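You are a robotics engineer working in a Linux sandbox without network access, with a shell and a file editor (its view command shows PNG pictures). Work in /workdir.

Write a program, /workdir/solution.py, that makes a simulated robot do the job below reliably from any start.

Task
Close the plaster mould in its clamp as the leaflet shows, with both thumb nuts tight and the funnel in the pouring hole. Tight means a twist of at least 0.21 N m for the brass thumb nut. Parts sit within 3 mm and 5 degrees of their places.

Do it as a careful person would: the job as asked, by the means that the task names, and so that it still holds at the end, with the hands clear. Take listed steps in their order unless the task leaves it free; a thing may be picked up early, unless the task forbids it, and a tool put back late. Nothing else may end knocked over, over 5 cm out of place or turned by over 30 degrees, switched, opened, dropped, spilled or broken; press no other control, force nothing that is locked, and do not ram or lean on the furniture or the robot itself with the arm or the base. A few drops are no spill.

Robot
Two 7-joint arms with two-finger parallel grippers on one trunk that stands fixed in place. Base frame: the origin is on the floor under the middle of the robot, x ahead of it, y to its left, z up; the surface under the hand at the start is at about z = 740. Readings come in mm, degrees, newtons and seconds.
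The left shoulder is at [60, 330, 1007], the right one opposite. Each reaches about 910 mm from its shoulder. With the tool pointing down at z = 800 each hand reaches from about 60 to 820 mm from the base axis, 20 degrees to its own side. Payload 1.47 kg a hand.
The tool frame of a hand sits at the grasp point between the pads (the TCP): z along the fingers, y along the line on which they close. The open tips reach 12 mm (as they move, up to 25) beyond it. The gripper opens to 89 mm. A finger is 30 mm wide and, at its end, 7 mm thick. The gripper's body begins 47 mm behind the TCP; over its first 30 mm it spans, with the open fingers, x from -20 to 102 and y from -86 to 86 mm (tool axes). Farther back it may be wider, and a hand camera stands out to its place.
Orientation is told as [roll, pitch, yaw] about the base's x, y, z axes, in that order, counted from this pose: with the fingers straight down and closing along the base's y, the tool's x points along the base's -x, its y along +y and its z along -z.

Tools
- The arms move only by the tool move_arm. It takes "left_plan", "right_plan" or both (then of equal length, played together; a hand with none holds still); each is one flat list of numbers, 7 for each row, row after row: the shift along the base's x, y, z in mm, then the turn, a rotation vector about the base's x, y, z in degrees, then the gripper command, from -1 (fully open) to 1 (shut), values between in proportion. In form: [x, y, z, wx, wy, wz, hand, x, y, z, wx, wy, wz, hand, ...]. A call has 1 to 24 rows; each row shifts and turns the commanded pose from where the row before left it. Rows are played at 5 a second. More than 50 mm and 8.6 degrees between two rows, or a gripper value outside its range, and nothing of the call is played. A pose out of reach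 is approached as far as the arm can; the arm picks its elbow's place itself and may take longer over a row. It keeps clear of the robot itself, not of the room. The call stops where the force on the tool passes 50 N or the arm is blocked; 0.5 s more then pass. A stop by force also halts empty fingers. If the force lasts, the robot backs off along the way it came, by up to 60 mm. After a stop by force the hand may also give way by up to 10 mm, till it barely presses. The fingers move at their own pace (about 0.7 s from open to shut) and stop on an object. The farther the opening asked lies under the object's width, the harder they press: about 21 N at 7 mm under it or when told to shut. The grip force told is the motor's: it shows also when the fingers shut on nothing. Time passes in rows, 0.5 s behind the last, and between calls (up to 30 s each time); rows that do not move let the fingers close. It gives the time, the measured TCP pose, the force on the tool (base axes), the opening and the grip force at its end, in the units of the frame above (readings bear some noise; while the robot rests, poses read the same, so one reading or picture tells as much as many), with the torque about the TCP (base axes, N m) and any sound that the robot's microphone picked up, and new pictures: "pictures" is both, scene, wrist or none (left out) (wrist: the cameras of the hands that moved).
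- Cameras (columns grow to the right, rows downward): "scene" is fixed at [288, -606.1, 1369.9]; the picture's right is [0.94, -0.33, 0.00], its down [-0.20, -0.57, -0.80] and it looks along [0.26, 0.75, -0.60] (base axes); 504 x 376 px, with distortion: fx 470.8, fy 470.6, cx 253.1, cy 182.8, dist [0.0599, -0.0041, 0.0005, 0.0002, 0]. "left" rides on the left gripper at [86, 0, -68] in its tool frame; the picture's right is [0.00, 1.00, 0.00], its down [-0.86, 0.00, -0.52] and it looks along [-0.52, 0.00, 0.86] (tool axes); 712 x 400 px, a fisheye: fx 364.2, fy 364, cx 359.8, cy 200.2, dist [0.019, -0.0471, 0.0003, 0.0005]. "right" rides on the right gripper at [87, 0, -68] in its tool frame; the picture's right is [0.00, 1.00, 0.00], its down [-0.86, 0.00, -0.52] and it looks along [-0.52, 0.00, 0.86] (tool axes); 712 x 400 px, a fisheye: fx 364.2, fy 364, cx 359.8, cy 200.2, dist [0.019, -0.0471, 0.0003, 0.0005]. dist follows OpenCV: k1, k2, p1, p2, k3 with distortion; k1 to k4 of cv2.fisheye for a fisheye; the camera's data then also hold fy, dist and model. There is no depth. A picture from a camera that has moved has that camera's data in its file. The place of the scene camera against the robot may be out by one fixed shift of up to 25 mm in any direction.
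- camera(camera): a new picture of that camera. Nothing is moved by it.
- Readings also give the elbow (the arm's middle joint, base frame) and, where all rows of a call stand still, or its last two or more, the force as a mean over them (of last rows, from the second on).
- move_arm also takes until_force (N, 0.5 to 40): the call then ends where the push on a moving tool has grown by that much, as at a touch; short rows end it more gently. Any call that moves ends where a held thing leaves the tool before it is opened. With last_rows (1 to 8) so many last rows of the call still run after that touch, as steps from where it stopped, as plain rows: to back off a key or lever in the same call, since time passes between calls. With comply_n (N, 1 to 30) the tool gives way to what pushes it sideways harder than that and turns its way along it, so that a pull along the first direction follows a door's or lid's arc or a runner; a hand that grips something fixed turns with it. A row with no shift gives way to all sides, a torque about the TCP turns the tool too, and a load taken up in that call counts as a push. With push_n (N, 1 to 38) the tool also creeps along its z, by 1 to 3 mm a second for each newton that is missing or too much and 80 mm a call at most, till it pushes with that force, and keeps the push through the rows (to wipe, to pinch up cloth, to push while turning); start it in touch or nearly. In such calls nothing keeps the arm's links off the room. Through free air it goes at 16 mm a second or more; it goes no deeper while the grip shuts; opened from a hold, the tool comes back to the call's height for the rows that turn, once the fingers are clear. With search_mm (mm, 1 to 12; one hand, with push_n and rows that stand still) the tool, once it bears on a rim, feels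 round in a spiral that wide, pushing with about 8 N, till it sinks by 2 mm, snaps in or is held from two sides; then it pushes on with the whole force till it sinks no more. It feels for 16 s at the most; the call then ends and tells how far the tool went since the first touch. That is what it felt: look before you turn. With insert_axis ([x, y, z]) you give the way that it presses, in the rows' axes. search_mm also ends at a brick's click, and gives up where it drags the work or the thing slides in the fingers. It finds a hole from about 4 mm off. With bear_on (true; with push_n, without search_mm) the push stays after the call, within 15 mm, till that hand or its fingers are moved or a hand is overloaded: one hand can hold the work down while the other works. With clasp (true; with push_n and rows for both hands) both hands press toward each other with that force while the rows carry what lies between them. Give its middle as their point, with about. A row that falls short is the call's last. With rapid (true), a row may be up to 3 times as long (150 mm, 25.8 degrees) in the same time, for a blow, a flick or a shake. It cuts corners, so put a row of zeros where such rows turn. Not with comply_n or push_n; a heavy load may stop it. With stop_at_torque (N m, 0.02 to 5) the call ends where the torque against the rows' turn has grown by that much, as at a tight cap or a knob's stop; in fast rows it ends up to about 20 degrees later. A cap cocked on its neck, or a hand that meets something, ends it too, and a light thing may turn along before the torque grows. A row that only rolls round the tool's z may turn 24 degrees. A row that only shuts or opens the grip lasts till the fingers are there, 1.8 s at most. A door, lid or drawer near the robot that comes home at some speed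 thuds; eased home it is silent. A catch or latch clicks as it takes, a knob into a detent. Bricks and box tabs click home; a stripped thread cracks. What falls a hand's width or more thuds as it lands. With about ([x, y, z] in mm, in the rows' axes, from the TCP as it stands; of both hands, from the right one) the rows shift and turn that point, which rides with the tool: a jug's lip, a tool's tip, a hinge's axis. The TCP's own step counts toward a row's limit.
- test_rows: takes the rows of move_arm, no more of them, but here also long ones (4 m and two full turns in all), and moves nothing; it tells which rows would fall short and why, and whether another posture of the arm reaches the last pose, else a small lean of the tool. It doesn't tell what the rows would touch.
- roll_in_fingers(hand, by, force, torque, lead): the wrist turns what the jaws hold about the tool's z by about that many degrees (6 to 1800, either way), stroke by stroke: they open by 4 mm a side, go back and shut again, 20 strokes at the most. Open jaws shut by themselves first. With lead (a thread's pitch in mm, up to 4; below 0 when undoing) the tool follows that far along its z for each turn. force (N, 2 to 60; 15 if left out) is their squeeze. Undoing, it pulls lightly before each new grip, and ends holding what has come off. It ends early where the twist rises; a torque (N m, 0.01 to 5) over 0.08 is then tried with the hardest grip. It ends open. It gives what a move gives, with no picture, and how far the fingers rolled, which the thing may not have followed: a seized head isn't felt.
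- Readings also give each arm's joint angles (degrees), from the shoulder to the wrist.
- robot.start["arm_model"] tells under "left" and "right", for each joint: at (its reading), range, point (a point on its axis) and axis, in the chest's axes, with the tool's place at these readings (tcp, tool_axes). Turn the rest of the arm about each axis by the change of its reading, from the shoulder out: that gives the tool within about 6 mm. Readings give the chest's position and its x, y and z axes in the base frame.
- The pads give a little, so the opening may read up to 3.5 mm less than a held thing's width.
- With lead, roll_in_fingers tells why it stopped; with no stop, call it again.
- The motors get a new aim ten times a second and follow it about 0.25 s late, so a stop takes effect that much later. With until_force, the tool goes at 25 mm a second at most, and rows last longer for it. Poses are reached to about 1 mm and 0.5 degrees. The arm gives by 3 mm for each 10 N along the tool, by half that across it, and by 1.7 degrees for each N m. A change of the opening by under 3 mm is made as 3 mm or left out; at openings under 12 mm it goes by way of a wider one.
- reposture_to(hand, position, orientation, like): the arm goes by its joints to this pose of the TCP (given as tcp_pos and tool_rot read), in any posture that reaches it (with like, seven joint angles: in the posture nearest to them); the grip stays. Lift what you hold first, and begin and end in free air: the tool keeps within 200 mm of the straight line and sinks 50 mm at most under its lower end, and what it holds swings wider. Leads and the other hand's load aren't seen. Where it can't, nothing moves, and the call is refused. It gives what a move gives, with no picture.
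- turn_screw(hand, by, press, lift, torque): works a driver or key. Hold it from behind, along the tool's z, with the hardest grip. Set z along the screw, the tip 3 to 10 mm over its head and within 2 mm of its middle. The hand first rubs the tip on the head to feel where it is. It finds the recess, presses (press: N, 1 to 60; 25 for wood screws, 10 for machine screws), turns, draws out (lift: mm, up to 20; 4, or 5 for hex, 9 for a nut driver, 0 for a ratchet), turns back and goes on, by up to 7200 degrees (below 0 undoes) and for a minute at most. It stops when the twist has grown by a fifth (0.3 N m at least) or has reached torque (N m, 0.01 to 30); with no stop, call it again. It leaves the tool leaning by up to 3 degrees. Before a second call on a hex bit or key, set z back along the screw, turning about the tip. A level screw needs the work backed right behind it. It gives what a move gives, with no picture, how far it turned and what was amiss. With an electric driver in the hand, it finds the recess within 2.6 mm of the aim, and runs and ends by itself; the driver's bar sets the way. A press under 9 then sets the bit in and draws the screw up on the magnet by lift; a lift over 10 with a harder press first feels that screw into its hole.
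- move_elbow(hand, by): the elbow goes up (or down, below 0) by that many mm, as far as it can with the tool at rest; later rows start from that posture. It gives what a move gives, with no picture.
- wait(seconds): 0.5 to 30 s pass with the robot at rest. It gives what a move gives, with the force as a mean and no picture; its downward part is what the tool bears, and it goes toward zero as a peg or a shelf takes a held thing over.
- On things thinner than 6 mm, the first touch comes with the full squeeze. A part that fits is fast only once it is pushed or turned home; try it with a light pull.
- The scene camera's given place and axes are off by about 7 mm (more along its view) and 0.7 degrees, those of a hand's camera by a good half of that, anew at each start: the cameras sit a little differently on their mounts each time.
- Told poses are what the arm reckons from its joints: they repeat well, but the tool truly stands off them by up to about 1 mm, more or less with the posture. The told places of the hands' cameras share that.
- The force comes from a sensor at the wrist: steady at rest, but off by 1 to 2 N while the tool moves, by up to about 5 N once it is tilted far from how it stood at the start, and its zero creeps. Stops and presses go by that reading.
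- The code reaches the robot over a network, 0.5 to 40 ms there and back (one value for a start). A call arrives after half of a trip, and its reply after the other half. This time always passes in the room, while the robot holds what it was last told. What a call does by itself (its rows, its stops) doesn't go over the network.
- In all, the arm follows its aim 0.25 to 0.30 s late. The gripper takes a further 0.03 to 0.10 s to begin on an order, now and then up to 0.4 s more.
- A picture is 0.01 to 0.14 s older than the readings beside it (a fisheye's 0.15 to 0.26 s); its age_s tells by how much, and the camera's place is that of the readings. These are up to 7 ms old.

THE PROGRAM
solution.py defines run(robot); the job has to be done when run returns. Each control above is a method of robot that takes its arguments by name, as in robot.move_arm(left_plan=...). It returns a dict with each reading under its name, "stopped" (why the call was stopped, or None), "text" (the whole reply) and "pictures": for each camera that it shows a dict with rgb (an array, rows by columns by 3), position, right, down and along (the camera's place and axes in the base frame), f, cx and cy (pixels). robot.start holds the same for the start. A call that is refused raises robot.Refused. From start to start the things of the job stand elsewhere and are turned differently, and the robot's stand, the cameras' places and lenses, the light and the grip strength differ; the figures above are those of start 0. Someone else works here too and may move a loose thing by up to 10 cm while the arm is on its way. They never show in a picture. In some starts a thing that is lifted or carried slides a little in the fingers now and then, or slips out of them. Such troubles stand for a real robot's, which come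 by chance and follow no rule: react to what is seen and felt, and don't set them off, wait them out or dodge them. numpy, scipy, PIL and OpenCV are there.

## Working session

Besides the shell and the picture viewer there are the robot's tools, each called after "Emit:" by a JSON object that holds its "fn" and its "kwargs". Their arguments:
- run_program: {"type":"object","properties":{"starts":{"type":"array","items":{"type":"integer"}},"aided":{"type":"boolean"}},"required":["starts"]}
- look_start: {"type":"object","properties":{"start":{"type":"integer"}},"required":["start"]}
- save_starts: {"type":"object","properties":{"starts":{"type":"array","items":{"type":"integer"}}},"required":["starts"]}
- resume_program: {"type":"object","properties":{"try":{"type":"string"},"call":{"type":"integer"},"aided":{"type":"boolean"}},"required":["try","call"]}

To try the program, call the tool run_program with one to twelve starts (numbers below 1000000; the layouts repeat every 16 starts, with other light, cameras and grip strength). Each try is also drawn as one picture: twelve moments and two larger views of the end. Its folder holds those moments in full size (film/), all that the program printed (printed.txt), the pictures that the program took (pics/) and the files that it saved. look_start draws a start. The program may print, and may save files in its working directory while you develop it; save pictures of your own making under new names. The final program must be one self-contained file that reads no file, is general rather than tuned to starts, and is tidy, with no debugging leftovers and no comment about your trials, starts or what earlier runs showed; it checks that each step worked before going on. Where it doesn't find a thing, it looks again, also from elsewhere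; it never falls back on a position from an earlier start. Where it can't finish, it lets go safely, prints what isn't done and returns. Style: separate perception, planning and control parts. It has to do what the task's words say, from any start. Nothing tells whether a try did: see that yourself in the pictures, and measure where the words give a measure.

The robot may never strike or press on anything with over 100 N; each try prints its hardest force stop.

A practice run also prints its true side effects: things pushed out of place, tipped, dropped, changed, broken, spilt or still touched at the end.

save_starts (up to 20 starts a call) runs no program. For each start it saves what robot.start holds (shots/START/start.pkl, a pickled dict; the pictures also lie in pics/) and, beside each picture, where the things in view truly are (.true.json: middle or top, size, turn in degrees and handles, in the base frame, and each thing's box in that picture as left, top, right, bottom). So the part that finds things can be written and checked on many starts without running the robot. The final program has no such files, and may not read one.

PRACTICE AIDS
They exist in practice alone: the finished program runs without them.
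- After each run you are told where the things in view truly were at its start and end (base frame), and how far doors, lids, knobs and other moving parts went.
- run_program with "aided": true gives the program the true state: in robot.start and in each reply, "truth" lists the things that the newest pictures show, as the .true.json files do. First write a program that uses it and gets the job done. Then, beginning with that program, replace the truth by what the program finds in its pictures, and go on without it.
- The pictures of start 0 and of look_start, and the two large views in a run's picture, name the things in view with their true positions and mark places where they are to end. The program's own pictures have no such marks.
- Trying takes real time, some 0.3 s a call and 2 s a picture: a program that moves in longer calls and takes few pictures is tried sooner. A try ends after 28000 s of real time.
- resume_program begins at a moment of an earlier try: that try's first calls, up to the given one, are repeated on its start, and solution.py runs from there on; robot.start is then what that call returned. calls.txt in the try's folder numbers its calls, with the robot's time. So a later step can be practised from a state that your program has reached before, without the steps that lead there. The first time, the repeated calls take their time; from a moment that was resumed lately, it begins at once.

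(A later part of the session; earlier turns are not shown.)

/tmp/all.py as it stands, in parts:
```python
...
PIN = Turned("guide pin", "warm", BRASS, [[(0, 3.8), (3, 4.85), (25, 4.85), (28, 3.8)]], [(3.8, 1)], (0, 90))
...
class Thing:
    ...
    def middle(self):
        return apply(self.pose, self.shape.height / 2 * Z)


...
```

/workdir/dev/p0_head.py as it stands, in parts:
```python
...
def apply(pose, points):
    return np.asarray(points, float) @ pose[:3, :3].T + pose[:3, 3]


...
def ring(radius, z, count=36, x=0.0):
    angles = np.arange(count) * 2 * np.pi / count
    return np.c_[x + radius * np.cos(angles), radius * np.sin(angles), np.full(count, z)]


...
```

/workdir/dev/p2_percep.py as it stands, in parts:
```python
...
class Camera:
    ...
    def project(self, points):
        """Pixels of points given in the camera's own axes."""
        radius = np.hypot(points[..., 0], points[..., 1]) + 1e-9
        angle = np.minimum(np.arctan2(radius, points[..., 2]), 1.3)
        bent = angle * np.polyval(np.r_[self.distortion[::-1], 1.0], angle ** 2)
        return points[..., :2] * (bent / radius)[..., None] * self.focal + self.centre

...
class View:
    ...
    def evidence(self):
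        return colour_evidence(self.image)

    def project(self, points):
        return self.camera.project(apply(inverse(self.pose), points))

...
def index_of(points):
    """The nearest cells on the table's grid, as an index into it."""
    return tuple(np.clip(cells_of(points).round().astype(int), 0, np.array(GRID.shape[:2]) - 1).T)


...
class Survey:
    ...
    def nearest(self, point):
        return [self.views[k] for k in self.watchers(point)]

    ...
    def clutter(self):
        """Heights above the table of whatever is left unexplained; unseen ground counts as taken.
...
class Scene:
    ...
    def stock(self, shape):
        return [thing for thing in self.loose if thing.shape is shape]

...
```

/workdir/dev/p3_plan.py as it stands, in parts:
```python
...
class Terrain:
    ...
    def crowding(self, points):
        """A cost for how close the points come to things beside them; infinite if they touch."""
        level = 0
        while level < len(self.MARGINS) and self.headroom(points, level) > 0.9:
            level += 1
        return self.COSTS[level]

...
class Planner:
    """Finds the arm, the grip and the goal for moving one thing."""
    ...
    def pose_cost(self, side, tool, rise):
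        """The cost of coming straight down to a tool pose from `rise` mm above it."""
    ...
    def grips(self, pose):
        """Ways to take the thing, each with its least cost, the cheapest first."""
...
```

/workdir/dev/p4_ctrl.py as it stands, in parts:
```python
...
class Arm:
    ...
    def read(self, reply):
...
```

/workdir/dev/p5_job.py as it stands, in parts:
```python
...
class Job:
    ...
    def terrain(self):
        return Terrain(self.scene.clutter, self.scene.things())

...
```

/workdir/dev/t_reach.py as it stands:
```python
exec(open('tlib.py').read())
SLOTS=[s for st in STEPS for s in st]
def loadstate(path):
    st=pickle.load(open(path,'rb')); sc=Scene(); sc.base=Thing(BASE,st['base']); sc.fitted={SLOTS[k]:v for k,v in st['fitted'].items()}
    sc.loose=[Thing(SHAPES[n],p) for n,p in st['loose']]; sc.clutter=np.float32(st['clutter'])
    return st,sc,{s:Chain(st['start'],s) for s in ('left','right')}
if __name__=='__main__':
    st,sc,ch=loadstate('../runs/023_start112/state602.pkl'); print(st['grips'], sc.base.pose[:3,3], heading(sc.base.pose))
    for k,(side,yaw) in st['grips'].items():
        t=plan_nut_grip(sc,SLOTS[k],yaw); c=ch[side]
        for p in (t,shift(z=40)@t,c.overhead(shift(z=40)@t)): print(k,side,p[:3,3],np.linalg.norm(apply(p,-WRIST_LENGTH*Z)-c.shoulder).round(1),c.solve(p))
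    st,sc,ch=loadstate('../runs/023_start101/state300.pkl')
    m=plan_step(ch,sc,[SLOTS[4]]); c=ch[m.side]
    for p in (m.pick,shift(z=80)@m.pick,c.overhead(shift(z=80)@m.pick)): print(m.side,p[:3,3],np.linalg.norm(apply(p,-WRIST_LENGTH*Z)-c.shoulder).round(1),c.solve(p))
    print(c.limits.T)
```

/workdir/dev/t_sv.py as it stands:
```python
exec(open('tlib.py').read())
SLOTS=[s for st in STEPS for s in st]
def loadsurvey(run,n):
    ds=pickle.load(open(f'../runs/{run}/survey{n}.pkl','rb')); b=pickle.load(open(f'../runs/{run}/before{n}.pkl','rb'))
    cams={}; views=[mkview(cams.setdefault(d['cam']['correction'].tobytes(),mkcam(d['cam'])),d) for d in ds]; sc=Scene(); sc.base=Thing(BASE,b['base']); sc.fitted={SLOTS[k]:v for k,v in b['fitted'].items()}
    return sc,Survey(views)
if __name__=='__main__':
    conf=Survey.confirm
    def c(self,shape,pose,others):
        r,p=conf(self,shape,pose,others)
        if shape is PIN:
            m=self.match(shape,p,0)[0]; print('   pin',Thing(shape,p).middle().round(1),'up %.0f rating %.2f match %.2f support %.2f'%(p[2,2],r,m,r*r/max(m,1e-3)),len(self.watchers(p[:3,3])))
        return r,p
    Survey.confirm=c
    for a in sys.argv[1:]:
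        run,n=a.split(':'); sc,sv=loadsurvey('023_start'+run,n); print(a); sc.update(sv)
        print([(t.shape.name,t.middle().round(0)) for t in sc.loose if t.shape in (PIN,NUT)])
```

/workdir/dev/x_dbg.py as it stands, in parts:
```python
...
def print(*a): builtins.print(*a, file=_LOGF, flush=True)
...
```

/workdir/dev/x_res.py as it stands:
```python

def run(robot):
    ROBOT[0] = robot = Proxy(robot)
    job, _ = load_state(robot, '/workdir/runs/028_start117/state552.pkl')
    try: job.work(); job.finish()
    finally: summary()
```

```bash
cd /workdir/dev; cat > t_v.py <<'E'
__name__='x'
exec(open('t_sv.py').read())
rows=[]
for a in sys.argv[1:]:
    run,n,*p=a.split(':'); p=np.array(p,float)
    sc,sv=loadsurvey(run,n)
    vs=[v for k,v in enumerate(sv.views) if sv.sees[k][index_of(p)]]; vs.sort(key=lambda v:np.linalg.norm(v.eye-p))
    near=sv.nearest(p)
    top,bot=[],[]
    for v in (vs*2)[:9]:
        c=v.project(p); f=lambda im:cv2.resize(cv2.getRectSubPix(np.float32(im),(72,72),tuple(map(float,c))),(144,144),interpolation=cv2.INTER_CUBIC)
        im=np.uint8(np.clip(f(v.image[...,::-1].copy()),0,255))
        if v in near: cv2.circle(im,(6,6),4,(0,255,0),-1)
        top.append(im); bot.append(np.dstack([np.uint8(np.clip(f(v.evidence['brass'])*127+127,0,255))]*3))
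    rows+=[np.hstack(top),np.hstack(bot)]
cv2.imwrite('/tmp/m.png',np.vstack(rows))
E
python3 t_v.py 031_start129:276:405:41:757 031_start130:1168:538:-12:759 031_start132:394:488:-126:766; cat > t_q.py <<'E'
__name__='x'
exec(open('t_reach.py').read())
st,sc,ch=loadstate('../runs/031_start132/state394.pkl')
pin=sc.stock(PIN)[0]; print(pin.pose, sc.clutter[index_of(pin.middle()+ring(20,0,8))])
P=Planner(ch,sc,pin)
for least,same,pick,grip in P.grips(pin.pose)[:24]:
    print(round(least,1),pick[:3,3].round(),P.terrain.crowding(apply(pick,P.skin)),[P.pose_cost(s,pick,80) for s in ch])
E
python3 t_q.py | head -14
```

```text
[[   0.83   -0.55   -0.03  488.84]
 [   0.55    0.83   -0.02 -124.91]
 [   0.04    0.      1.    752.59]
 [   0.      0.      0.      1.  ]] [0. 0. 0. 0. 0. 0. 0. 0.]
0.0 [ 488. -125.  792.] inf [inf, inf]
0.0 [ 488. -125.  792.] inf [inf, inf]
0.0 [ 488. -125.  792.] inf [inf, inf]
0.0 [ 488. -125.  792.] inf [inf, inf]
0.0 [ 488. -125.  792.] inf [inf, inf]
0.0 [ 488. -125.  792.] inf [inf, inf]
0.0 [ 488. -125.  792.] inf [inf, inf]
0.0 [ 488. -125.  792.] inf [inf, inf]
0.0 [ 488. -125.  792.] inf [inf, inf]
0.0 [ 488. -125.  792.] inf [inf, inf]Traceback (most recent call last):
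  File "/workdir/dev/t_v.py", line 16, in <module>
    cv2.imwrite('/tmp/m.png',np.vstack(rows))
                             ~~~~~~~~~^^^^^^
    return _nx.concatenate(arrs, 0, dtype=dtype, casting=casting)
           ~~~~~~~~~~~~~~~^^^^^^^^^^^^^^^^^^^^^^^^^^^^^^^^^^^^^^^
ValueError: all the input array dimensions except for the concatenation axis must match exactly, but along dimension 1, the array at index 0 has size 864 and the array at index 2 has size 1296
```

View /tmp/m.png

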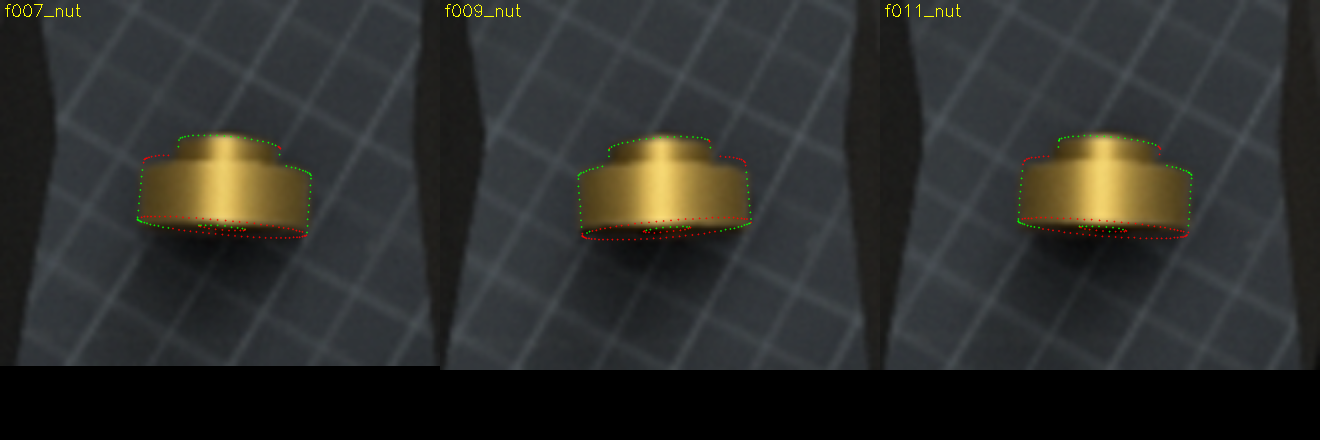

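```bash
cd /workdir/dev; ls; wc -l p*.py; cat mk.sh; cat res.sh
```

```text
cam.py
col.py
delta11_left.npy
delta11_right.npy
e1.py
e2.py
e3.py
e4.py
e5.py
e6.py
e7.py
e8.py
e9.py
ed.py
geo2.py
geo3.py
geo4.py
geo_fit.py
kin.py
mk.sh
mont.py
p0_head.py
p1_parts.py
p2_percep.py
p3_plan.py
p4_ctrl.py
p5_job.py
res.sh
t_117.py
t_124.py
t_as.py
t_base.py
t_cl.py
t_col.py
t_dbg.py
t_det.py
t_f.py
t_fix.py
t_held.py
t_map.py
t_p2.py
t_pin.py
t_plan.py
t_q.py
t_reach.py
t_scene.py
t_shape.py
t_sv.py
t_sv2.py
t_sweep.py
t_v.py
tlib.py
tools_truth.py
x_dbg.py
x_drop.py
x_ins.py
x_noise.py
x_nut.py
x_probe.py
x_res.py
x_survey.py
x_t.py
x_try1.py
x_try2.py
xlib.py
  118 p0_head.py
  201 p1_parts.py
  555 p2_percep.py
  388 p3_plan.py
  197 p4_ctrl.py
  378 p5_job.py
 1837 total
#!/bin/bash
cd /workdir/dev; cat p0_head.py p1_parts.py p2_percep.py p3_plan.py p4_ctrl.py p5_job.py "$@" > ../solution.py; python3 -m py_compile ../solution.py && wc -l ../solution.py
#!/bin/bash
# res.sh RUN STATE [extra files]
cd /workdir/dev; cat > x_res.py <<F

def run(robot):
    ROBOT[0] = robot = Proxy(robot)
    job, _ = load_state(robot, '/workdir/runs/$1/state$2.pkl')
    try: job.work(); job.finish()
    finally: summary()
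F
shift; shift; ./mk.sh x_dbg.py x_res.py "$@"
```

```bash
cd /workdir/dev; cat p0_head.py p1_parts.py p2_percep.py
```

```text
"""Close the plaster mould in its clamp, step by step as the leaflet shows.

Lengths are in mm, angles in degrees and poses are 4 x 4 matrices in the base frame.
The file has four parts: geometry, perception, planning and control.
"""
import contextlib
import copy
import functools
import itertools
import operator
import re
from dataclasses import dataclass

import cv2
import numpy as np
from scipy import ndimage
from scipy.spatial.transform import Rotation

# ======================================================================================
# Geometry
# ======================================================================================

X, Y, Z = np.eye(3)
TOOL_DOWN = np.diag([-1.0, 1.0, -1.0, 1.0])
FIRST = operator.itemgetter(0)


def shift(x=0.0, y=0.0, z=0.0):
    pose = np.eye(4)
    pose[:3, 3] = x, y, z
    return pose


def turn(axis, degrees=1.0):
    pose = np.eye(4)
    pose[:3, :3] = cv2.Rodrigues(np.radians(np.asarray(axis, float) * degrees))[0]
    return pose


def nudge(step):
    """The pose for a shift (first three numbers) and a rotation vector (last three)."""
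    return shift(*step[:3]) @ turn(step[3:])


def inverse(pose):
    result = np.eye(4)
    result[:3, :3] = pose[:3, :3].T
    result[:3, 3] = -pose[:3, :3].T @ pose[:3, 3]
    return result


def apply(pose, points):
    return np.asarray(points, float) @ pose[:3, :3].T + pose[:3, 3]


def offset(start, goal):
    """Shift and rotation vector, in base axes, that lead from one pose to another."""
    rotation = Rotation.from_matrix(goal[:3, :3] @ start[:3, :3].T)
    return np.r_[goal[:3, 3] - start[:3, 3], rotation.as_rotvec(degrees=True)]


def placed(pose, position):
    result = pose.copy()
    result[:3, 3] = position
    return result


def moved(pose, step):
    """The opposite of `offset`: a pose shifted, and turned about its own origin, in base axes."""
    return placed(turn(step[3:]) @ pose, pose[:3, 3] + step[:3])


def unit(vectors):
    return vectors / (np.linalg.norm(vectors, axis=-1, keepdims=True) + 1e-12)


def heading(pose):
    return np.degrees(np.arctan2(pose[1, 0], pose[0, 0]))


def level_frame(pose):
    """The frame at a pose's origin with its z up and its y as near to the pose's own as can be."""
    across = unit(pose[:3, 1] * (1, 1, 0))
    frame = pose.copy()
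    frame[:3, :3] = np.array([np.cross(across, Z), across, Z]).T
    return frame


def angle_between(a, b):
    return np.degrees(np.arccos(np.clip(unit(a) @ unit(b), -1.0, 1.0)))


def ring(radius, z, count=36, x=0.0):
    angles = np.arange(count) * 2 * np.pi / count
    return np.c_[x + radius * np.cos(angles), radius * np.sin(angles), np.full(count, z)]


def rectangle(length, width, z):
    return np.array([[length, width, 0], [-length, width, 0], [-length, -width, 0], [length, -width, 0]]) / 2 + z * Z


def corners(low, high):
    return np.array(list(itertools.product(*zip(low, high))), float)


def along_loop(loop, spacing, margin=0.0):
    """Evenly spaced points on a closed polygon, each with the direction of its side."""
    sides = np.roll(loop, -1, axis=0) - loop
    lengths = np.linalg.norm(sides, axis=1)
    ends = np.cumsum(lengths)
    count = max(8, int(ends[-1] / spacing))
    marks = (np.arange(count) + 0.5) * ends[-1] / count
    side = np.searchsorted(ends, marks)
    into = marks - (ends - lengths)[side]
    keep = (into >= margin) & (lengths[side] - into >= margin)
    directions = unit(sides)[side]
    return (loop[side] + directions * into[:, None])[keep], directions[keep]


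# ---- The parts. Each has its origin in the middle of its underside, z up as in the leaflet.

LUMINANCE = (0.33, 0.34, 0.33)


def outline(vertices, eye):
    """The vertices on a convex solid's silhouette, anticlockwise as the eye sees them."""
    sight = unit(vertices.mean(axis=0) - eye)
    across = unit(np.cross(sight, np.eye(3)[np.argmin(np.abs(sight))]))
    rays = vertices - eye
    flat = np.c_[rays @ across, rays @ np.cross(across, sight)] / (rays @ sight)[:, None]
    return vertices[cv2.convexHull(np.float32(flat * 1000), returnPoints=False)[:, 0]]


def edge_set(points, directions, tint, drop=0.0):
    """Rows of point, direction, colour weights and height of the wall below the edge.

    Under the colour weights the picture is brighter on the left of the direction.
    """
    return np.c_[points, directions, np.tile([*tint, drop], (len(points), 1))]


def lying(shape, tilt):
    """The pose of a part that is tilted about its y axis and touches the ground."""
    return shift(z=-apply(turn(Y, tilt), np.vstack(shape.solids))[:, 2].min()) @ turn(Y, tilt)


class Slab:
    """A flat block with round holes along its middle, given as (x, radius)."""

    turned = False

    def __init__(self, name, colour, tint, size, holes=(), cavity=None):
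        self.name, self.colour = name, colour
        self.length, self.width, self.height = size
        self.solids = [corners((-self.length / 2, -self.width / 2, 0), (self.length / 2, self.width / 2, self.height))]
        self.tilts = (0,)
        self.rim = edge_set(*along_loop(rectangle(*size), 2.5, 2.0), tint, self.height)
        loops = [along_loop(ring(radius, self.height, x=x)[::-1], 1.5) for x, radius in holes]
        loops += [along_loop(rectangle(*cavity, self.height)[::-1], 3.0, 2.0)] if cavity else []
        self.marks = [edge_set(*loop, tint) for loop in loops]

    def edges(self, eye):
        return np.vstack([self.rim, *self.marks])

    def held(self, opening):
        """The shape between shut fingers; the mould's halves are soft and get narrower."""
        shape = copy.copy(self)
        scale = np.ones(self.rim.shape[1])
        scale[1] = opening / self.width if self in (BLUE, PINK) else 1.0
        shape.rim, shape.marks = self.rim * scale, [mark * scale for mark in self.marks]
        return shape


class Plate(Slab):
    """The clamp's base: a plate with two black fences and two studs."""

    def __init__(self):
        super().__init__("clamp base", "light", LUMINANCE, (170.0, 100.0, 12.0))
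        self.rim[:, 2] -= 1.0  # the plate's edge is rounded
        self.rim[:, 9] = 0.0
        fence = np.array([[24.5, 31.6], [48.6, 31.6], [48.6, -31.6], [24.5, -31.6],
                          [24.5, -28.0], [45.0, -28.0], [45.0, 28.0], [24.5, 28.0]])
        loops = [np.c_[side * fence, np.full(8, self.height)] for side in (1, -1)]
        self.fences = np.vstack([edge_set(*along_loop(loop, 2.5, 2.5), LUMINANCE) for loop in loops])
        for side in (1, -1):
            self.solids.append(np.vstack([ring(4.0, z, 12, side * STUD_X) for z in (0, STUD_TOP)]))
            self.solids.append(corners((side * 45, -32, 0), (side * 49, 32, 17)))
            self.solids += [corners((side * 24, y * 28, 0), (side * 49, y * 32, 17)) for y in (1, -1)]

    def edges(self, eye):
        fences = self.fences.copy()
        far_side = np.sum(np.cross(Z, fences[:, 3:6]) * (eye - fences[:, :3]), axis=1) < 0
        fences[far_side, 2] += FENCE_HEIGHT
        return np.vstack([self.rim, fences])


class Turned:
    """A round part made of convex pieces, each a list of (z, radius), with circles on its top."""

    turned = True

    def __init__(self, name, colour, tint, pieces, circles, tilts):
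        self.name, self.colour, self.tint = name, colour, tint
        self.solids = [np.vstack([ring(radius, z) for z, radius in piece]) for piece in pieces]
        vertices = np.vstack(self.solids)
        self.width, self.height = 2 * vertices[:, 0].max(), vertices[:, 2].max()
        self.length = self.width
        self.circles, self.tilts = circles, tilts
        self.ends_only = False

    def held(self, opening):
        """The shape between shut fingers, which its sides mirror so that only its ends show well."""
        shape = copy.copy(self)
        shape.ends_only = True
        return shape

    def edges(self, eye):
        loops = [outline(solid, eye) for solid in self.solids]
        spacing = 0.7 if self.ends_only else 1.2
        sets = []
        for loop in loops:
            points, directions = along_loop(loop, spacing)
            free = np.ones(len(points), bool)
            for other in loops:
                if other is not loop:
                    walls = unit(np.cross(np.roll(other, -1, axis=0) - eye, other - eye))
                    free &= ((points - eye) @ walls.T).min(axis=1) < -1.0
            sets.append(edge_set(points[free], directions[free], self.tint))
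        if unit(eye - self.height * Z)[2] > 0.35:
            for radius, sense in self.circles:
                points, directions = along_loop(ring(radius, self.height)[::sense], spacing)
                near = np.sum(unit(points * (1, 1, 0)) * unit(eye - points), axis=1) > 0.3
                keep = near | (sense < 0)
                sets.append(edge_set(points[keep], directions[keep], LUMINANCE))
        edges = np.vstack(sets)
        return edges[np.abs(edges[:, 4]) > 0.5] if self.ends_only else edges


STUD_X, STUD_TOP, FENCE_HEIGHT = 64.0, 68.0, 4.0
PIN_X, PIN_DEPTH = 33.0, 12.0
THREAD_PITCH = 1.25
NUT_START = 7.2  # how high over its seat a nut rests on the first turn of the thread
WOOD, BRASS = (0.6, 0.6, -1.0), (0.55, 0.55, -1.0)

BASE = Plate()
BLUE = Slab("blue half", "blue", (-1.0, 0.2, 1.0), (88.0, 54.0, 18.0), [(-PIN_X, 5.2), (PIN_X, 5.2)], (43.8, 35.8))
PINK = Slab("pink half", "pink", (1.4, -1.0, 0.0), (88.0, 54.0, 18.0), [(-PIN_X, 5.5), (0, 7.0), (PIN_X, 5.5)])
BAR = Slab("clamp bar", "warm", WOOD, (160.0, 40.0, 10.0), [(-STUD_X, 4.8), (0, 7.0), (STUD_X, 4.8)])
HOLDER = Slab("pin holder", "warm", WOOD, (160.0, 48.0, 21.0))
PIN = Turned("guide pin", "warm", BRASS, [[(0, 3.8), (3, 4.85), (25, 4.85), (28, 3.8)]], [(3.8, 1)], (0, 90))
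NUT = Turned("thumb nut", "warm", BRASS, [[(4.5, 14.8), (15, 14.8)], [(0, 9.0), (4.5, 9.0)]],
             [(4.1, -1), (14.8, 1)], (0, 90, 180))
FUNNEL = Turned("funnel", "yellow", BRASS, [[(15, 9.0), (29, 21.0), (41, 21.0)], [(0, 5.0), (2.5, 6.3), (15, 6.3)]],
                [], (0, 62, 180))


@dataclass(eq=False)
class Slot:
    """Where a part belongs, in the frame of the clamp's base."""

    shape: object
    x: float
    z: float
    entry: float
    guide: object = BASE
    start: float = 0.0

    @property
    def pose(self):
        return shift(self.x, 0, self.z)


# The leaflet's steps. `entry` is the height over its seat at which a part engages, `guide` is the
# part that it engages with, and `start` is the height at which it comes to rest without being turned.
STEPS = [[Slot(BLUE, 0, 12, FENCE_HEIGHT)],
         [Slot(PIN, x, 30 - PIN_DEPTH, PIN_DEPTH, BLUE) for x in (-PIN_X, PIN_X)],
         [Slot(PINK, 0, 30, PIN.height - PIN_DEPTH, BLUE)],
         [Slot(BAR, 0, 48, STUD_TOP - 48)],
         [Slot(NUT, x, 58, STUD_TOP - 58, BASE, NUT_START) for x in (-STUD_X, STUD_X)],
         [Slot(FUNNEL, 0, 43, 15, BAR)]]


@dataclass(eq=False)
class Thing:
    """A part where it was last seen."""

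    shape: object
    pose: np.ndarray

    def solids(self):
        return [apply(self.pose, solid) for solid in self.shape.solids]

    def middle(self):
        return apply(self.pose, self.shape.height / 2 * Z)


# ---- The gripper, in its tool frame.

FINGER_HALF_WIDTH = 15.0


def tip_reach(opening):
    """How far the fingertips lie beyond the TCP; they swing on 55 mm links."""
    return np.sqrt(55.0 ** 2 - (opening / 2 - 9.0) ** 2) - 29.2


def finger_boxes(opening):
    """Boxes (low corner, high corner) around both fingers and their links."""
    tip, inner = tip_reach(opening), opening / 2
    layers = [(0, 18, inner, 8), (18, 36, inner, 13), (36, 50, inner, 22), (50, 73, 0, inner + 38)]
    return [((-FINGER_HALF_WIDTH, min(side * y, side * (y + thick)), tip - far),
             (FINGER_HALF_WIDTH, max(side * y, side * (y + thick)), tip - near))
            for side in (1, -1) for near, far, y, thick in layers]


BODY_BOXES = [((-22, -55, -77), (40, 55, -47)), ((40, -25, -100), (104, 25, -47)),
              ((-45, -55, -150), (70, 55, -77)), ((-85, -30, -170), (-45, 30, -100)),
              ((-55, -55, -290), (55, 55, -150))]


# ======================================================================================
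# Perception
# ======================================================================================

TABLE = 740.0
MAT_COLOUR = np.float32([0.93, 1.0, 1.07])


def told_pose(picture):
    pose = shift(*picture["position"])
    pose[:3, :3] = Rotation.from_matrix(np.array([picture[axis] for axis in ("right", "down", "along")]).T).as_matrix()
    return pose


class Camera:
    """A hand camera: its lens, its told mount, and the corrections that calibration finds."""

    def __init__(self, picture, tool):
        self.focal = np.array([picture["f"], picture.get("fy", picture["f"])])
        self.centre = np.array([picture["cx"], picture["cy"]])
        self.distortion = np.array(picture["dist"][:4], float)
        self.mount = inverse(tool) @ told_pose(picture)
        self.correction = np.eye(4)
        self.gains = np.ones(3, np.float32)

    def project(self, points):
        """Pixels of points given in the camera's own axes."""
        radius = np.hypot(points[..., 0], points[..., 1]) + 1e-9
        angle = np.minimum(np.arctan2(radius, points[..., 2]), 1.3)
        bent = angle * np.polyval(np.r_[self.distortion[::-1], 1.0], angle ** 2)
        return points[..., :2] * (bent / radius)[..., None] * self.focal + self.centre

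    def balance(self, rgb):
        """Take the colour cast from a picture that shows mostly mat."""
        rows, columns = rgb.shape[:2]
        middle = cv2.blur(np.float32(rgb), (5, 5))[:rows * 6 // 10, columns // 5:-columns // 5].reshape(-1, 3)
        cast = np.median(middle / (middle[:, 1:2] + 1e-3), axis=0)
        self.gains = np.float32(MAT_COLOUR / cast)


class View:
    """One picture of a hand camera."""

    def __init__(self, camera, picture, opening, datum):
        self.camera, self.opening = camera, opening
        self.told = shift(z=datum) @ told_pose(picture)
        self.image = np.float32(picture["rgb"]) * camera.gains

    @property
    def tool(self):
        return self.told @ inverse(self.camera.mount)

    @property
    def pose(self):
        return self.told @ self.camera.correction

    @property
    def eye(self):
        return self.pose[:3, 3]

    def evidence(self):
        return colour_evidence(self.image)

    def project(self, points):
        return self.camera.project(apply(inverse(self.pose), points))

    def contains(self, pixels, margin=4):
        rows, columns = self.image.shape[:2]
        inside = np.all((pixels >= margin) & (pixels < (columns - margin, rows - margin)), axis=-1)
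        return inside & (np.linalg.norm((pixels - self.camera.centre) / self.camera.focal, axis=-1) < 0.97)

    def sample(self, pixels, image=None, mode=cv2.INTER_LINEAR):
        return cv2.remap(self.image if image is None else image, np.float32(pixels), None, mode)
< truncated lines 395-598 >
...ur_evidence(image):
    """For each colour class, how much each pixel looks like it: from -1 to 1."""
    red, green, blue = cv2.split(cv2.GaussianBlur(image, (0, 0), 0.8))
    total = red + green + blue + 30
    warmth, blueness = (green - blue) / total, (blue - red) / total
    grey = cv2.morphologyEx(green, cv2.MORPH_OPEN, disc(2))
    mat = np.percentile(grey[:len(grey) * 6 // 10], 40)
    evidence = {"warm": (warmth - 0.04) / 0.025,
                "yellow": (warmth - 0.11) / 0.04,
                "blue": (blueness - 0.13) / 0.05,
                "pink": (red - green - 2 * np.maximum(green - blue, 0) - 8) / 9}
    coloured = np.clip(np.max(list(evidence.values()), axis=0), -1, 1)
    evidence["brass"] = np.minimum(evidence["warm"], (warmth - 1.3 * (red - green) / total - 0.03) / 0.015)
    evidence["light"] = 2 * np.log2((grey + 1) / (mat + 1)) - 1.1 - (coloured + 1)
    tint = np.log(cv2.GaussianBlur(image / MAT_COLOUR + 2, (0, 0), 1.5)) @ (-1, 0, 1)
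    evidence["any"] = np.maximum(coloured, (np.abs(tint) - 0.09) / 0.04)
    return {name: np.float32(np.clip(value, -1, 1)) for name, value in evidence.items()}


class Survey:
    """Pictures of the table from several places, laid out on a level plane; parts are sought within `area`."""

    def __init__(self, views, level=TABLE + 9, area=True):
        self.views, self.level, self.area = views, level, area
        self.layers, self.sees = [], []
        plane = np.dstack([GRID, np.full(GRID.shape[:2], self.level)])
        for view in views:
            pixels = view.project(plane)
            sees = view.contains(pixels) & (view.sample(pixels, np.float32(view.finger_cover())) == 0)
            sees &= np.linalg.norm(plane - view.eye, axis=-1) < 2.0 * (view.eye[2] - self.level)
            self.sees.append(sees)
            self.layers.append({name: view.sample(pixels, value) * sees for name, value in view.evidence.items()})
        self.coverage = np.float32(np.sum(self.sees, axis=0))

    def shadow(self, solid, view):
        """Where a solid's vertices fall on the plane, as one view sees them."""
        rays = solid - view.eye
        return cells_of(view.eye + rays * ((self.level - view.eye[2]) / rays[:, 2:]))

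    def mean(self, colour):
        return sum(layer[colour] for layer in self.layers) / np.maximum(self.coverage, 1)

    def explain(self, thing):
        """Leave the pixels that show this thing out of further searches."""
        for view, layer in zip(self.views, self.layers):
            mask = np.zeros(GRID.shape[:2], np.uint8)
            for solid in thing.solids():
                paint(mask, self.shadow(solid, view), 1)
            mask = cv2.dilate(mask, disc(2)) > 0
            for evidence in layer.values():
                evidence[mask] = np.minimum(evidence[mask], 0)

    def watchers(self, point):
        """The views that show a point best. They are those of one hand, as the two disagree by a few mm."""
        seeing = sorted((k for k, sees in enumerate(self.sees) if sees[index_of(point)]),
                        key=lambda k: np.linalg.norm(self.views[k].eye - point))
        same = [k for k in seeing if self.views[k].camera is self.views[seeing[0]].camera]
        return same[:4] if len(same) > 1 else seeing[:4]

    def match(self, shape, pose, span, colour=None):
        """Slide a pose by up to `span` cells to where the part's shadows best match its colour."""
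        middle = apply(pose, shape.height / 2 * Z)
        centre = cells_of(middle).round().astype(int)
        half = int((np.hypot(shape.length, shape.width) / 2 + shape.height + 8) / CELL)
        solids = Thing(shape, pose).solids()[:None if shape.turned else 1]
        watchers = self.watchers(middle)
        score = np.zeros((2 * span + 1,) * 2, np.float32)
        for k in watchers:
            inside = np.zeros((2 * half + 1,) * 2, np.uint8)
            for solid in solids:
                paint(inside, self.shadow(solid, self.views[k]) - centre + half, 1)
            around = cv2.dilate(inside, disc(4)) - cv2.dilate(inside, disc(1))
            kernel = np.float32(inside / max(inside.sum(), 1) - around / max(around.sum(), 1))
            window = cv2.getRectSubPix(self.layers[k][colour or shape.colour], (2 * (half + span) + 1,) * 2,
                                       (float(centre[1]), float(centre[0])))
            score += cv2.matchTemplate(window, kernel, cv2.TM_CCORR)
        best = np.array(np.unravel_index(score.argmax(), score.shape))
        return score.max() / max(2 * len(watchers), 1), shift(*(best - span) * CELL) @ pose

    def seeds(self, shape, colour):
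        """Middles of the tiles that hold enough of the colour, and the span to search."""
        span = 14 if shape.turned else 28
        coloured = np.float32(self.mean(colour) > 0.3)
        size = max(3, int(0.5 * shape.width / CELL))
        solid = cv2.blur(coloured, (size, size)) > 0.6
        tiles = np.unique(np.argwhere(solid & self.area) // (2 * span), axis=0)
        return AREA_LOW + (2 * tiles + 1) * span * CELL, span

    def candidates(self, shape, rest, colour):
        """Likely poses of a part that lies at the height and tilt of `rest`, each with a score, the best first."""
        upright = shape.turned and abs(rest[2, 2]) > 0.99
        symmetric = abs(rest[2, 2]) > 0.99 or (shape is PIN and abs(rest[2, 2]) < 0.01)
        yaws = [0] if upright else np.arange(0, 180 if symmetric else 360, 15 if shape.turned else 10)
        rest = shift(*-apply(rest, shape.height / 2 * Z)[:2]) @ rest
        seeds, span = self.seeds(shape, colour)
        found = [max((self.match(shape, shift(*seed) @ turn(Z, yaw) @ rest, span, colour) for yaw in yaws), key=FIRST)
                 for seed in seeds]
        return sorted((item for item in found if item[0] > 0.3), key=FIRST, reverse=True)

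    def nearest(self, point):
        return [self.views[k] for k in self.watchers(point)]

    def confirm(self, shape, pose, others, colour=None, askew=False):
        """Fit a candidate's edges in the nearest views; returns a rating from 0 to 1 and the pose."""
        thing = Thing(shape, pose)
        views = self.nearest(thing.middle())
        options = dict(reaches=(4, 3, 2) if shape.turned else (14, 10, 6, 4, 3), others=others, tolerance=1.8)
        if askew:
            options["reaches"] = (6, 4, 3, 2, 2) if shape.turned else (18, 14, 10, 8, 6, 4, 3)
            fit = fit_pose(shape, pose, views, (10, 10, 6, 12, 12, 12), **options)
        else:
            fit = fit_resting(thing, views, **options)
        return np.sqrt(fit.support * max(self.match(shape, fit.pose, 0, colour)[0], 0)), fit.pose

    def find(self, shape, others=()):
        """The rating and pose of the best instance of a part on the table, among the pixels not yet explained."""
        best = 0.0, None
        for tilt in shape.tilts:
            for _, pose in self.candidates(shape, shift(z=TABLE) @ lying(shape, tilt), shape.colour)[:4]:
                best = max(best, self.confirm(shape, pose, others), key=FIRST)
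            if best[0] > 0.9:
                break
        return best

    def clutter(self):
        """Heights above the table of whatever is left unexplained; unseen ground counts as taken.

        A wide white patch is a leaflet, which leans back. Other things count as taller than wide.
        """
        votes = sum(np.float32(layer["any"] > 0) for layer in self.layers)
        taken = cv2.morphologyEx(np.uint8((votes >= 0.75 * self.coverage) & (votes > 0)), cv2.MORPH_OPEN, disc(2))
        taken = ndimage.binary_fill_holes(taken)
        inward = cv2.distanceTransform(np.uint8(taken | (self.coverage == 0)), cv2.DIST_L2, 3) * CELL
        heights = np.float32(self.coverage == 0) * 20
        for patch in patches(ndimage.binary_opening(taken, np.ones((1, int(180 / CELL))))):
            if np.mean(self.mean("light")[patch] > 0) > 0.4:
                leaflet = taken & (cv2.dilate(np.uint8(patch), disc(25 / CELL)) > 0)
                heights[leaflet] = np.minimum(12 + 1.6 * inward[leaflet], 280)
                taken &= ~leaflet
        for patch in patches(taken):
            height = np.clip(3.5 * inward[patch].max(), 40, 150)
            np.maximum(heights, cv2.dilate(np.float32(patch * height), disc(height / 40)), out=heights)
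        return heights


def find_askew(views, shape, others):
    """Like `Survey.find`, for a part that has fallen onto or against something: at any height and tilt."""
    colour = "brass" if shape.turned else shape.colour
    supports = np.zeros(GRID.shape[:2], np.uint8)
    for other in others:
        paint(supports, cells_of(np.vstack(other.solids())), 1)
    area = cv2.dilate(supports, disc(20 / CELL)) > 0
    candidates = []
    for level in TABLE + np.arange(10, 95, 10):
        survey = Survey(views, level, area)
        for other in others:
            if other.shape.turned or other.shape is HOLDER or (other.shape.colour == colour and not shape.turned):
                survey.explain(other)
        for tilt in range(0, 91 if shape is PIN else 181, 30) if shape.turned else (0, 20):
            rest = shift(z=level) @ turn(Y, tilt) @ shift(z=-shape.height / 2)
            if apply(rest, np.vstack(shape.solids))[:, 2].min() > TABLE - 6:
                candidates += [(*found, survey) for found in survey.candidates(shape, rest, colour)[:2]]
        candidates = sorted(candidates, key=FIRST, reverse=True)[:12]
    rating, pose = max((survey.confirm(shape, pose, others, colour, askew=True) for _, pose, survey in candidates),
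                       key=FIRST, default=(0.0, None))
    if pose is not None and shape.turned:
        pose = pose @ turn(Z, np.degrees(np.arctan2(pose[2, 1], pose[2, 0])))
    return rating, pose


def refind(thing, view, others):
    """Search for a thing around its last place, and fit it there."""
    survey = Survey([view], thing.middle()[2])
    for other in others:
        if other.shape.colour == thing.shape.colour or other.shape.turned:
            survey.explain(other)
    _, pose = survey.match(thing.shape, thing.pose, 10)
    height_slack = 0.0 if thing.shape.turned else 1.5
    return fit_resting(Thing(thing.shape, pose), [view], height_slack, others=others, tolerance=1.5)


class Scene:
    """What is known of the table: the base, the parts fitted to it, loose parts and clutter."""

    def __init__(self):
        self.base = None
        self.fitted = {}
        self.loose = []
        self.clutter = np.zeros(GRID.shape[:2], np.float32)
        self.mishaps = []

    def riders(self, without=None):
        return [Thing(slot.shape, self.base.pose @ pose) for slot, pose in self.fitted.items() if slot is not without]

    def things(self, without=None):
        """Everything known, but for one thing or the part in one slot."""
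        return [thing for thing in (self.base, *self.riders(without), *self.loose) if thing not in (None, without)]

    def vacancies(self, slots=None):
        return [slot for slot in slots or itertools.chain(*STEPS) if slot not in self.fitted]

    def stock(self, shape):
        return [thing for thing in self.loose if thing.shape is shape]

    def seat(self, slot):
        """Where a part has to go, given how its guide really lies."""
        for other, pose in self.fitted.items():
            if other.shape is slot.guide:
                return self.base.pose @ pose @ inverse(other.pose) @ slot.pose
        return self.base.pose @ slot.pose

    def height(self, slot):
        """How far a fitted part stands over its seat."""
        return max(self.fitted[slot][2, 3] - slot.z, 0.0) if slot in self.fitted else 0.0

    def refit(self, views, guide=None, held=()):
        """Refine the poses of the base and of one fitted part; returns whether the base was seen."""
        fit = fit_resting(self.base, views, 1.5, others=[*self.things(self.base), *held], tolerance=1.5)
        if not fit.good():
            return False
        self.base.pose = fit.pose
        for slot, rider in zip(self.fitted, self.riders()):
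            if slot.shape is guide:
                others = [self.base, *self.riders(slot), *held]
                fit = fit_resting(rider, views, others=others, reaches=(5, 3, 2, 2), tolerance=1.5)
                if fit.good(0.7):
                    self.fitted[slot] = inverse(self.base.pose) @ fit.pose
        return True

    def review(self, slot, views):
        """Note, from close views, whether a part sits in its slot."""
        if not self.refit(views, held=[Thing(slot.shape, self.seat(slot))]):
            return False
        shape, seat = slot.shape, self.base.pose @ slot.pose
        fits = [fit_pose(shape, shift(z=height) @ seat, views, (2, 2, 3, 3, 3, 0 if shape.turned else 3),
                         others=self.things(slot), tolerance=1.5) for height in {0.0, slot.start / 2, slot.start}]
        fit = max(fits, key=lambda fit: fit.support)
        error = apply(inverse(seat) @ fit.pose, shape.height / 2 * Z) - shape.height / 2 * Z
        level = angle_between(fit.pose[:3, 2], Z) < (4.5 if shape.turned else 1.8)
        if not (fit.good() and level and np.hypot(*error[:2]) < 2.5 and -3.0 < error[2] < slot.start + 2.0):
            self.fitted.pop(slot, None)
            return False
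        self.fitted[slot] = shift(*error[:2], error[2] if slot.start else 0.0) @ slot.pose
        return True

    def relocate(self, survey):
        """Find the base in a survey, also if it was moved; returns whether it was seen."""
        last = self.base.pose
        if self.refit(survey.nearest(self.base.middle())):
            return True
        matches = [survey.match(BASE, last @ turn(Z, yaw), 80, "any") for yaw in range(-45, 46, 5)]
        rough = max(matches, key=FIRST)[1]
        self.base.pose = survey.confirm(BASE, survey.match(BASE, rough, 10, "any")[1], ())[1]
        if self.refit(survey.nearest(self.base.middle())):
            return True
        self.base.pose = last
        return False

    def update(self, survey):
        """Find everything anew in a survey; returns whether the base was seen."""
        self.loose = []
        due = [slot.shape for slot in self.vacancies()[:1]] if self.mishaps else []
        if not self.relocate(survey):
            return False
        for thing in self.things():
            survey.explain(thing)
        wanted = [slot.shape for slot in self.vacancies()] + [HOLDER]
        for shape in sorted(wanted, key=lambda shape: (shape.turned, shape is HOLDER, -shape.width)):
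            rating, pose = survey.find(shape, self.things())
            if shape in due and rating < 0.85:
                askew = find_askew(survey.views, shape, self.things())
                rating, pose = askew if askew[0] > rating + 0.1 else (rating, pose)
            if rating > LEAST_RATING:
                self.loose.append(Thing(shape, pose))
                survey.explain(self.loose[-1])
        self.clutter = survey.clutter()
        return True
```

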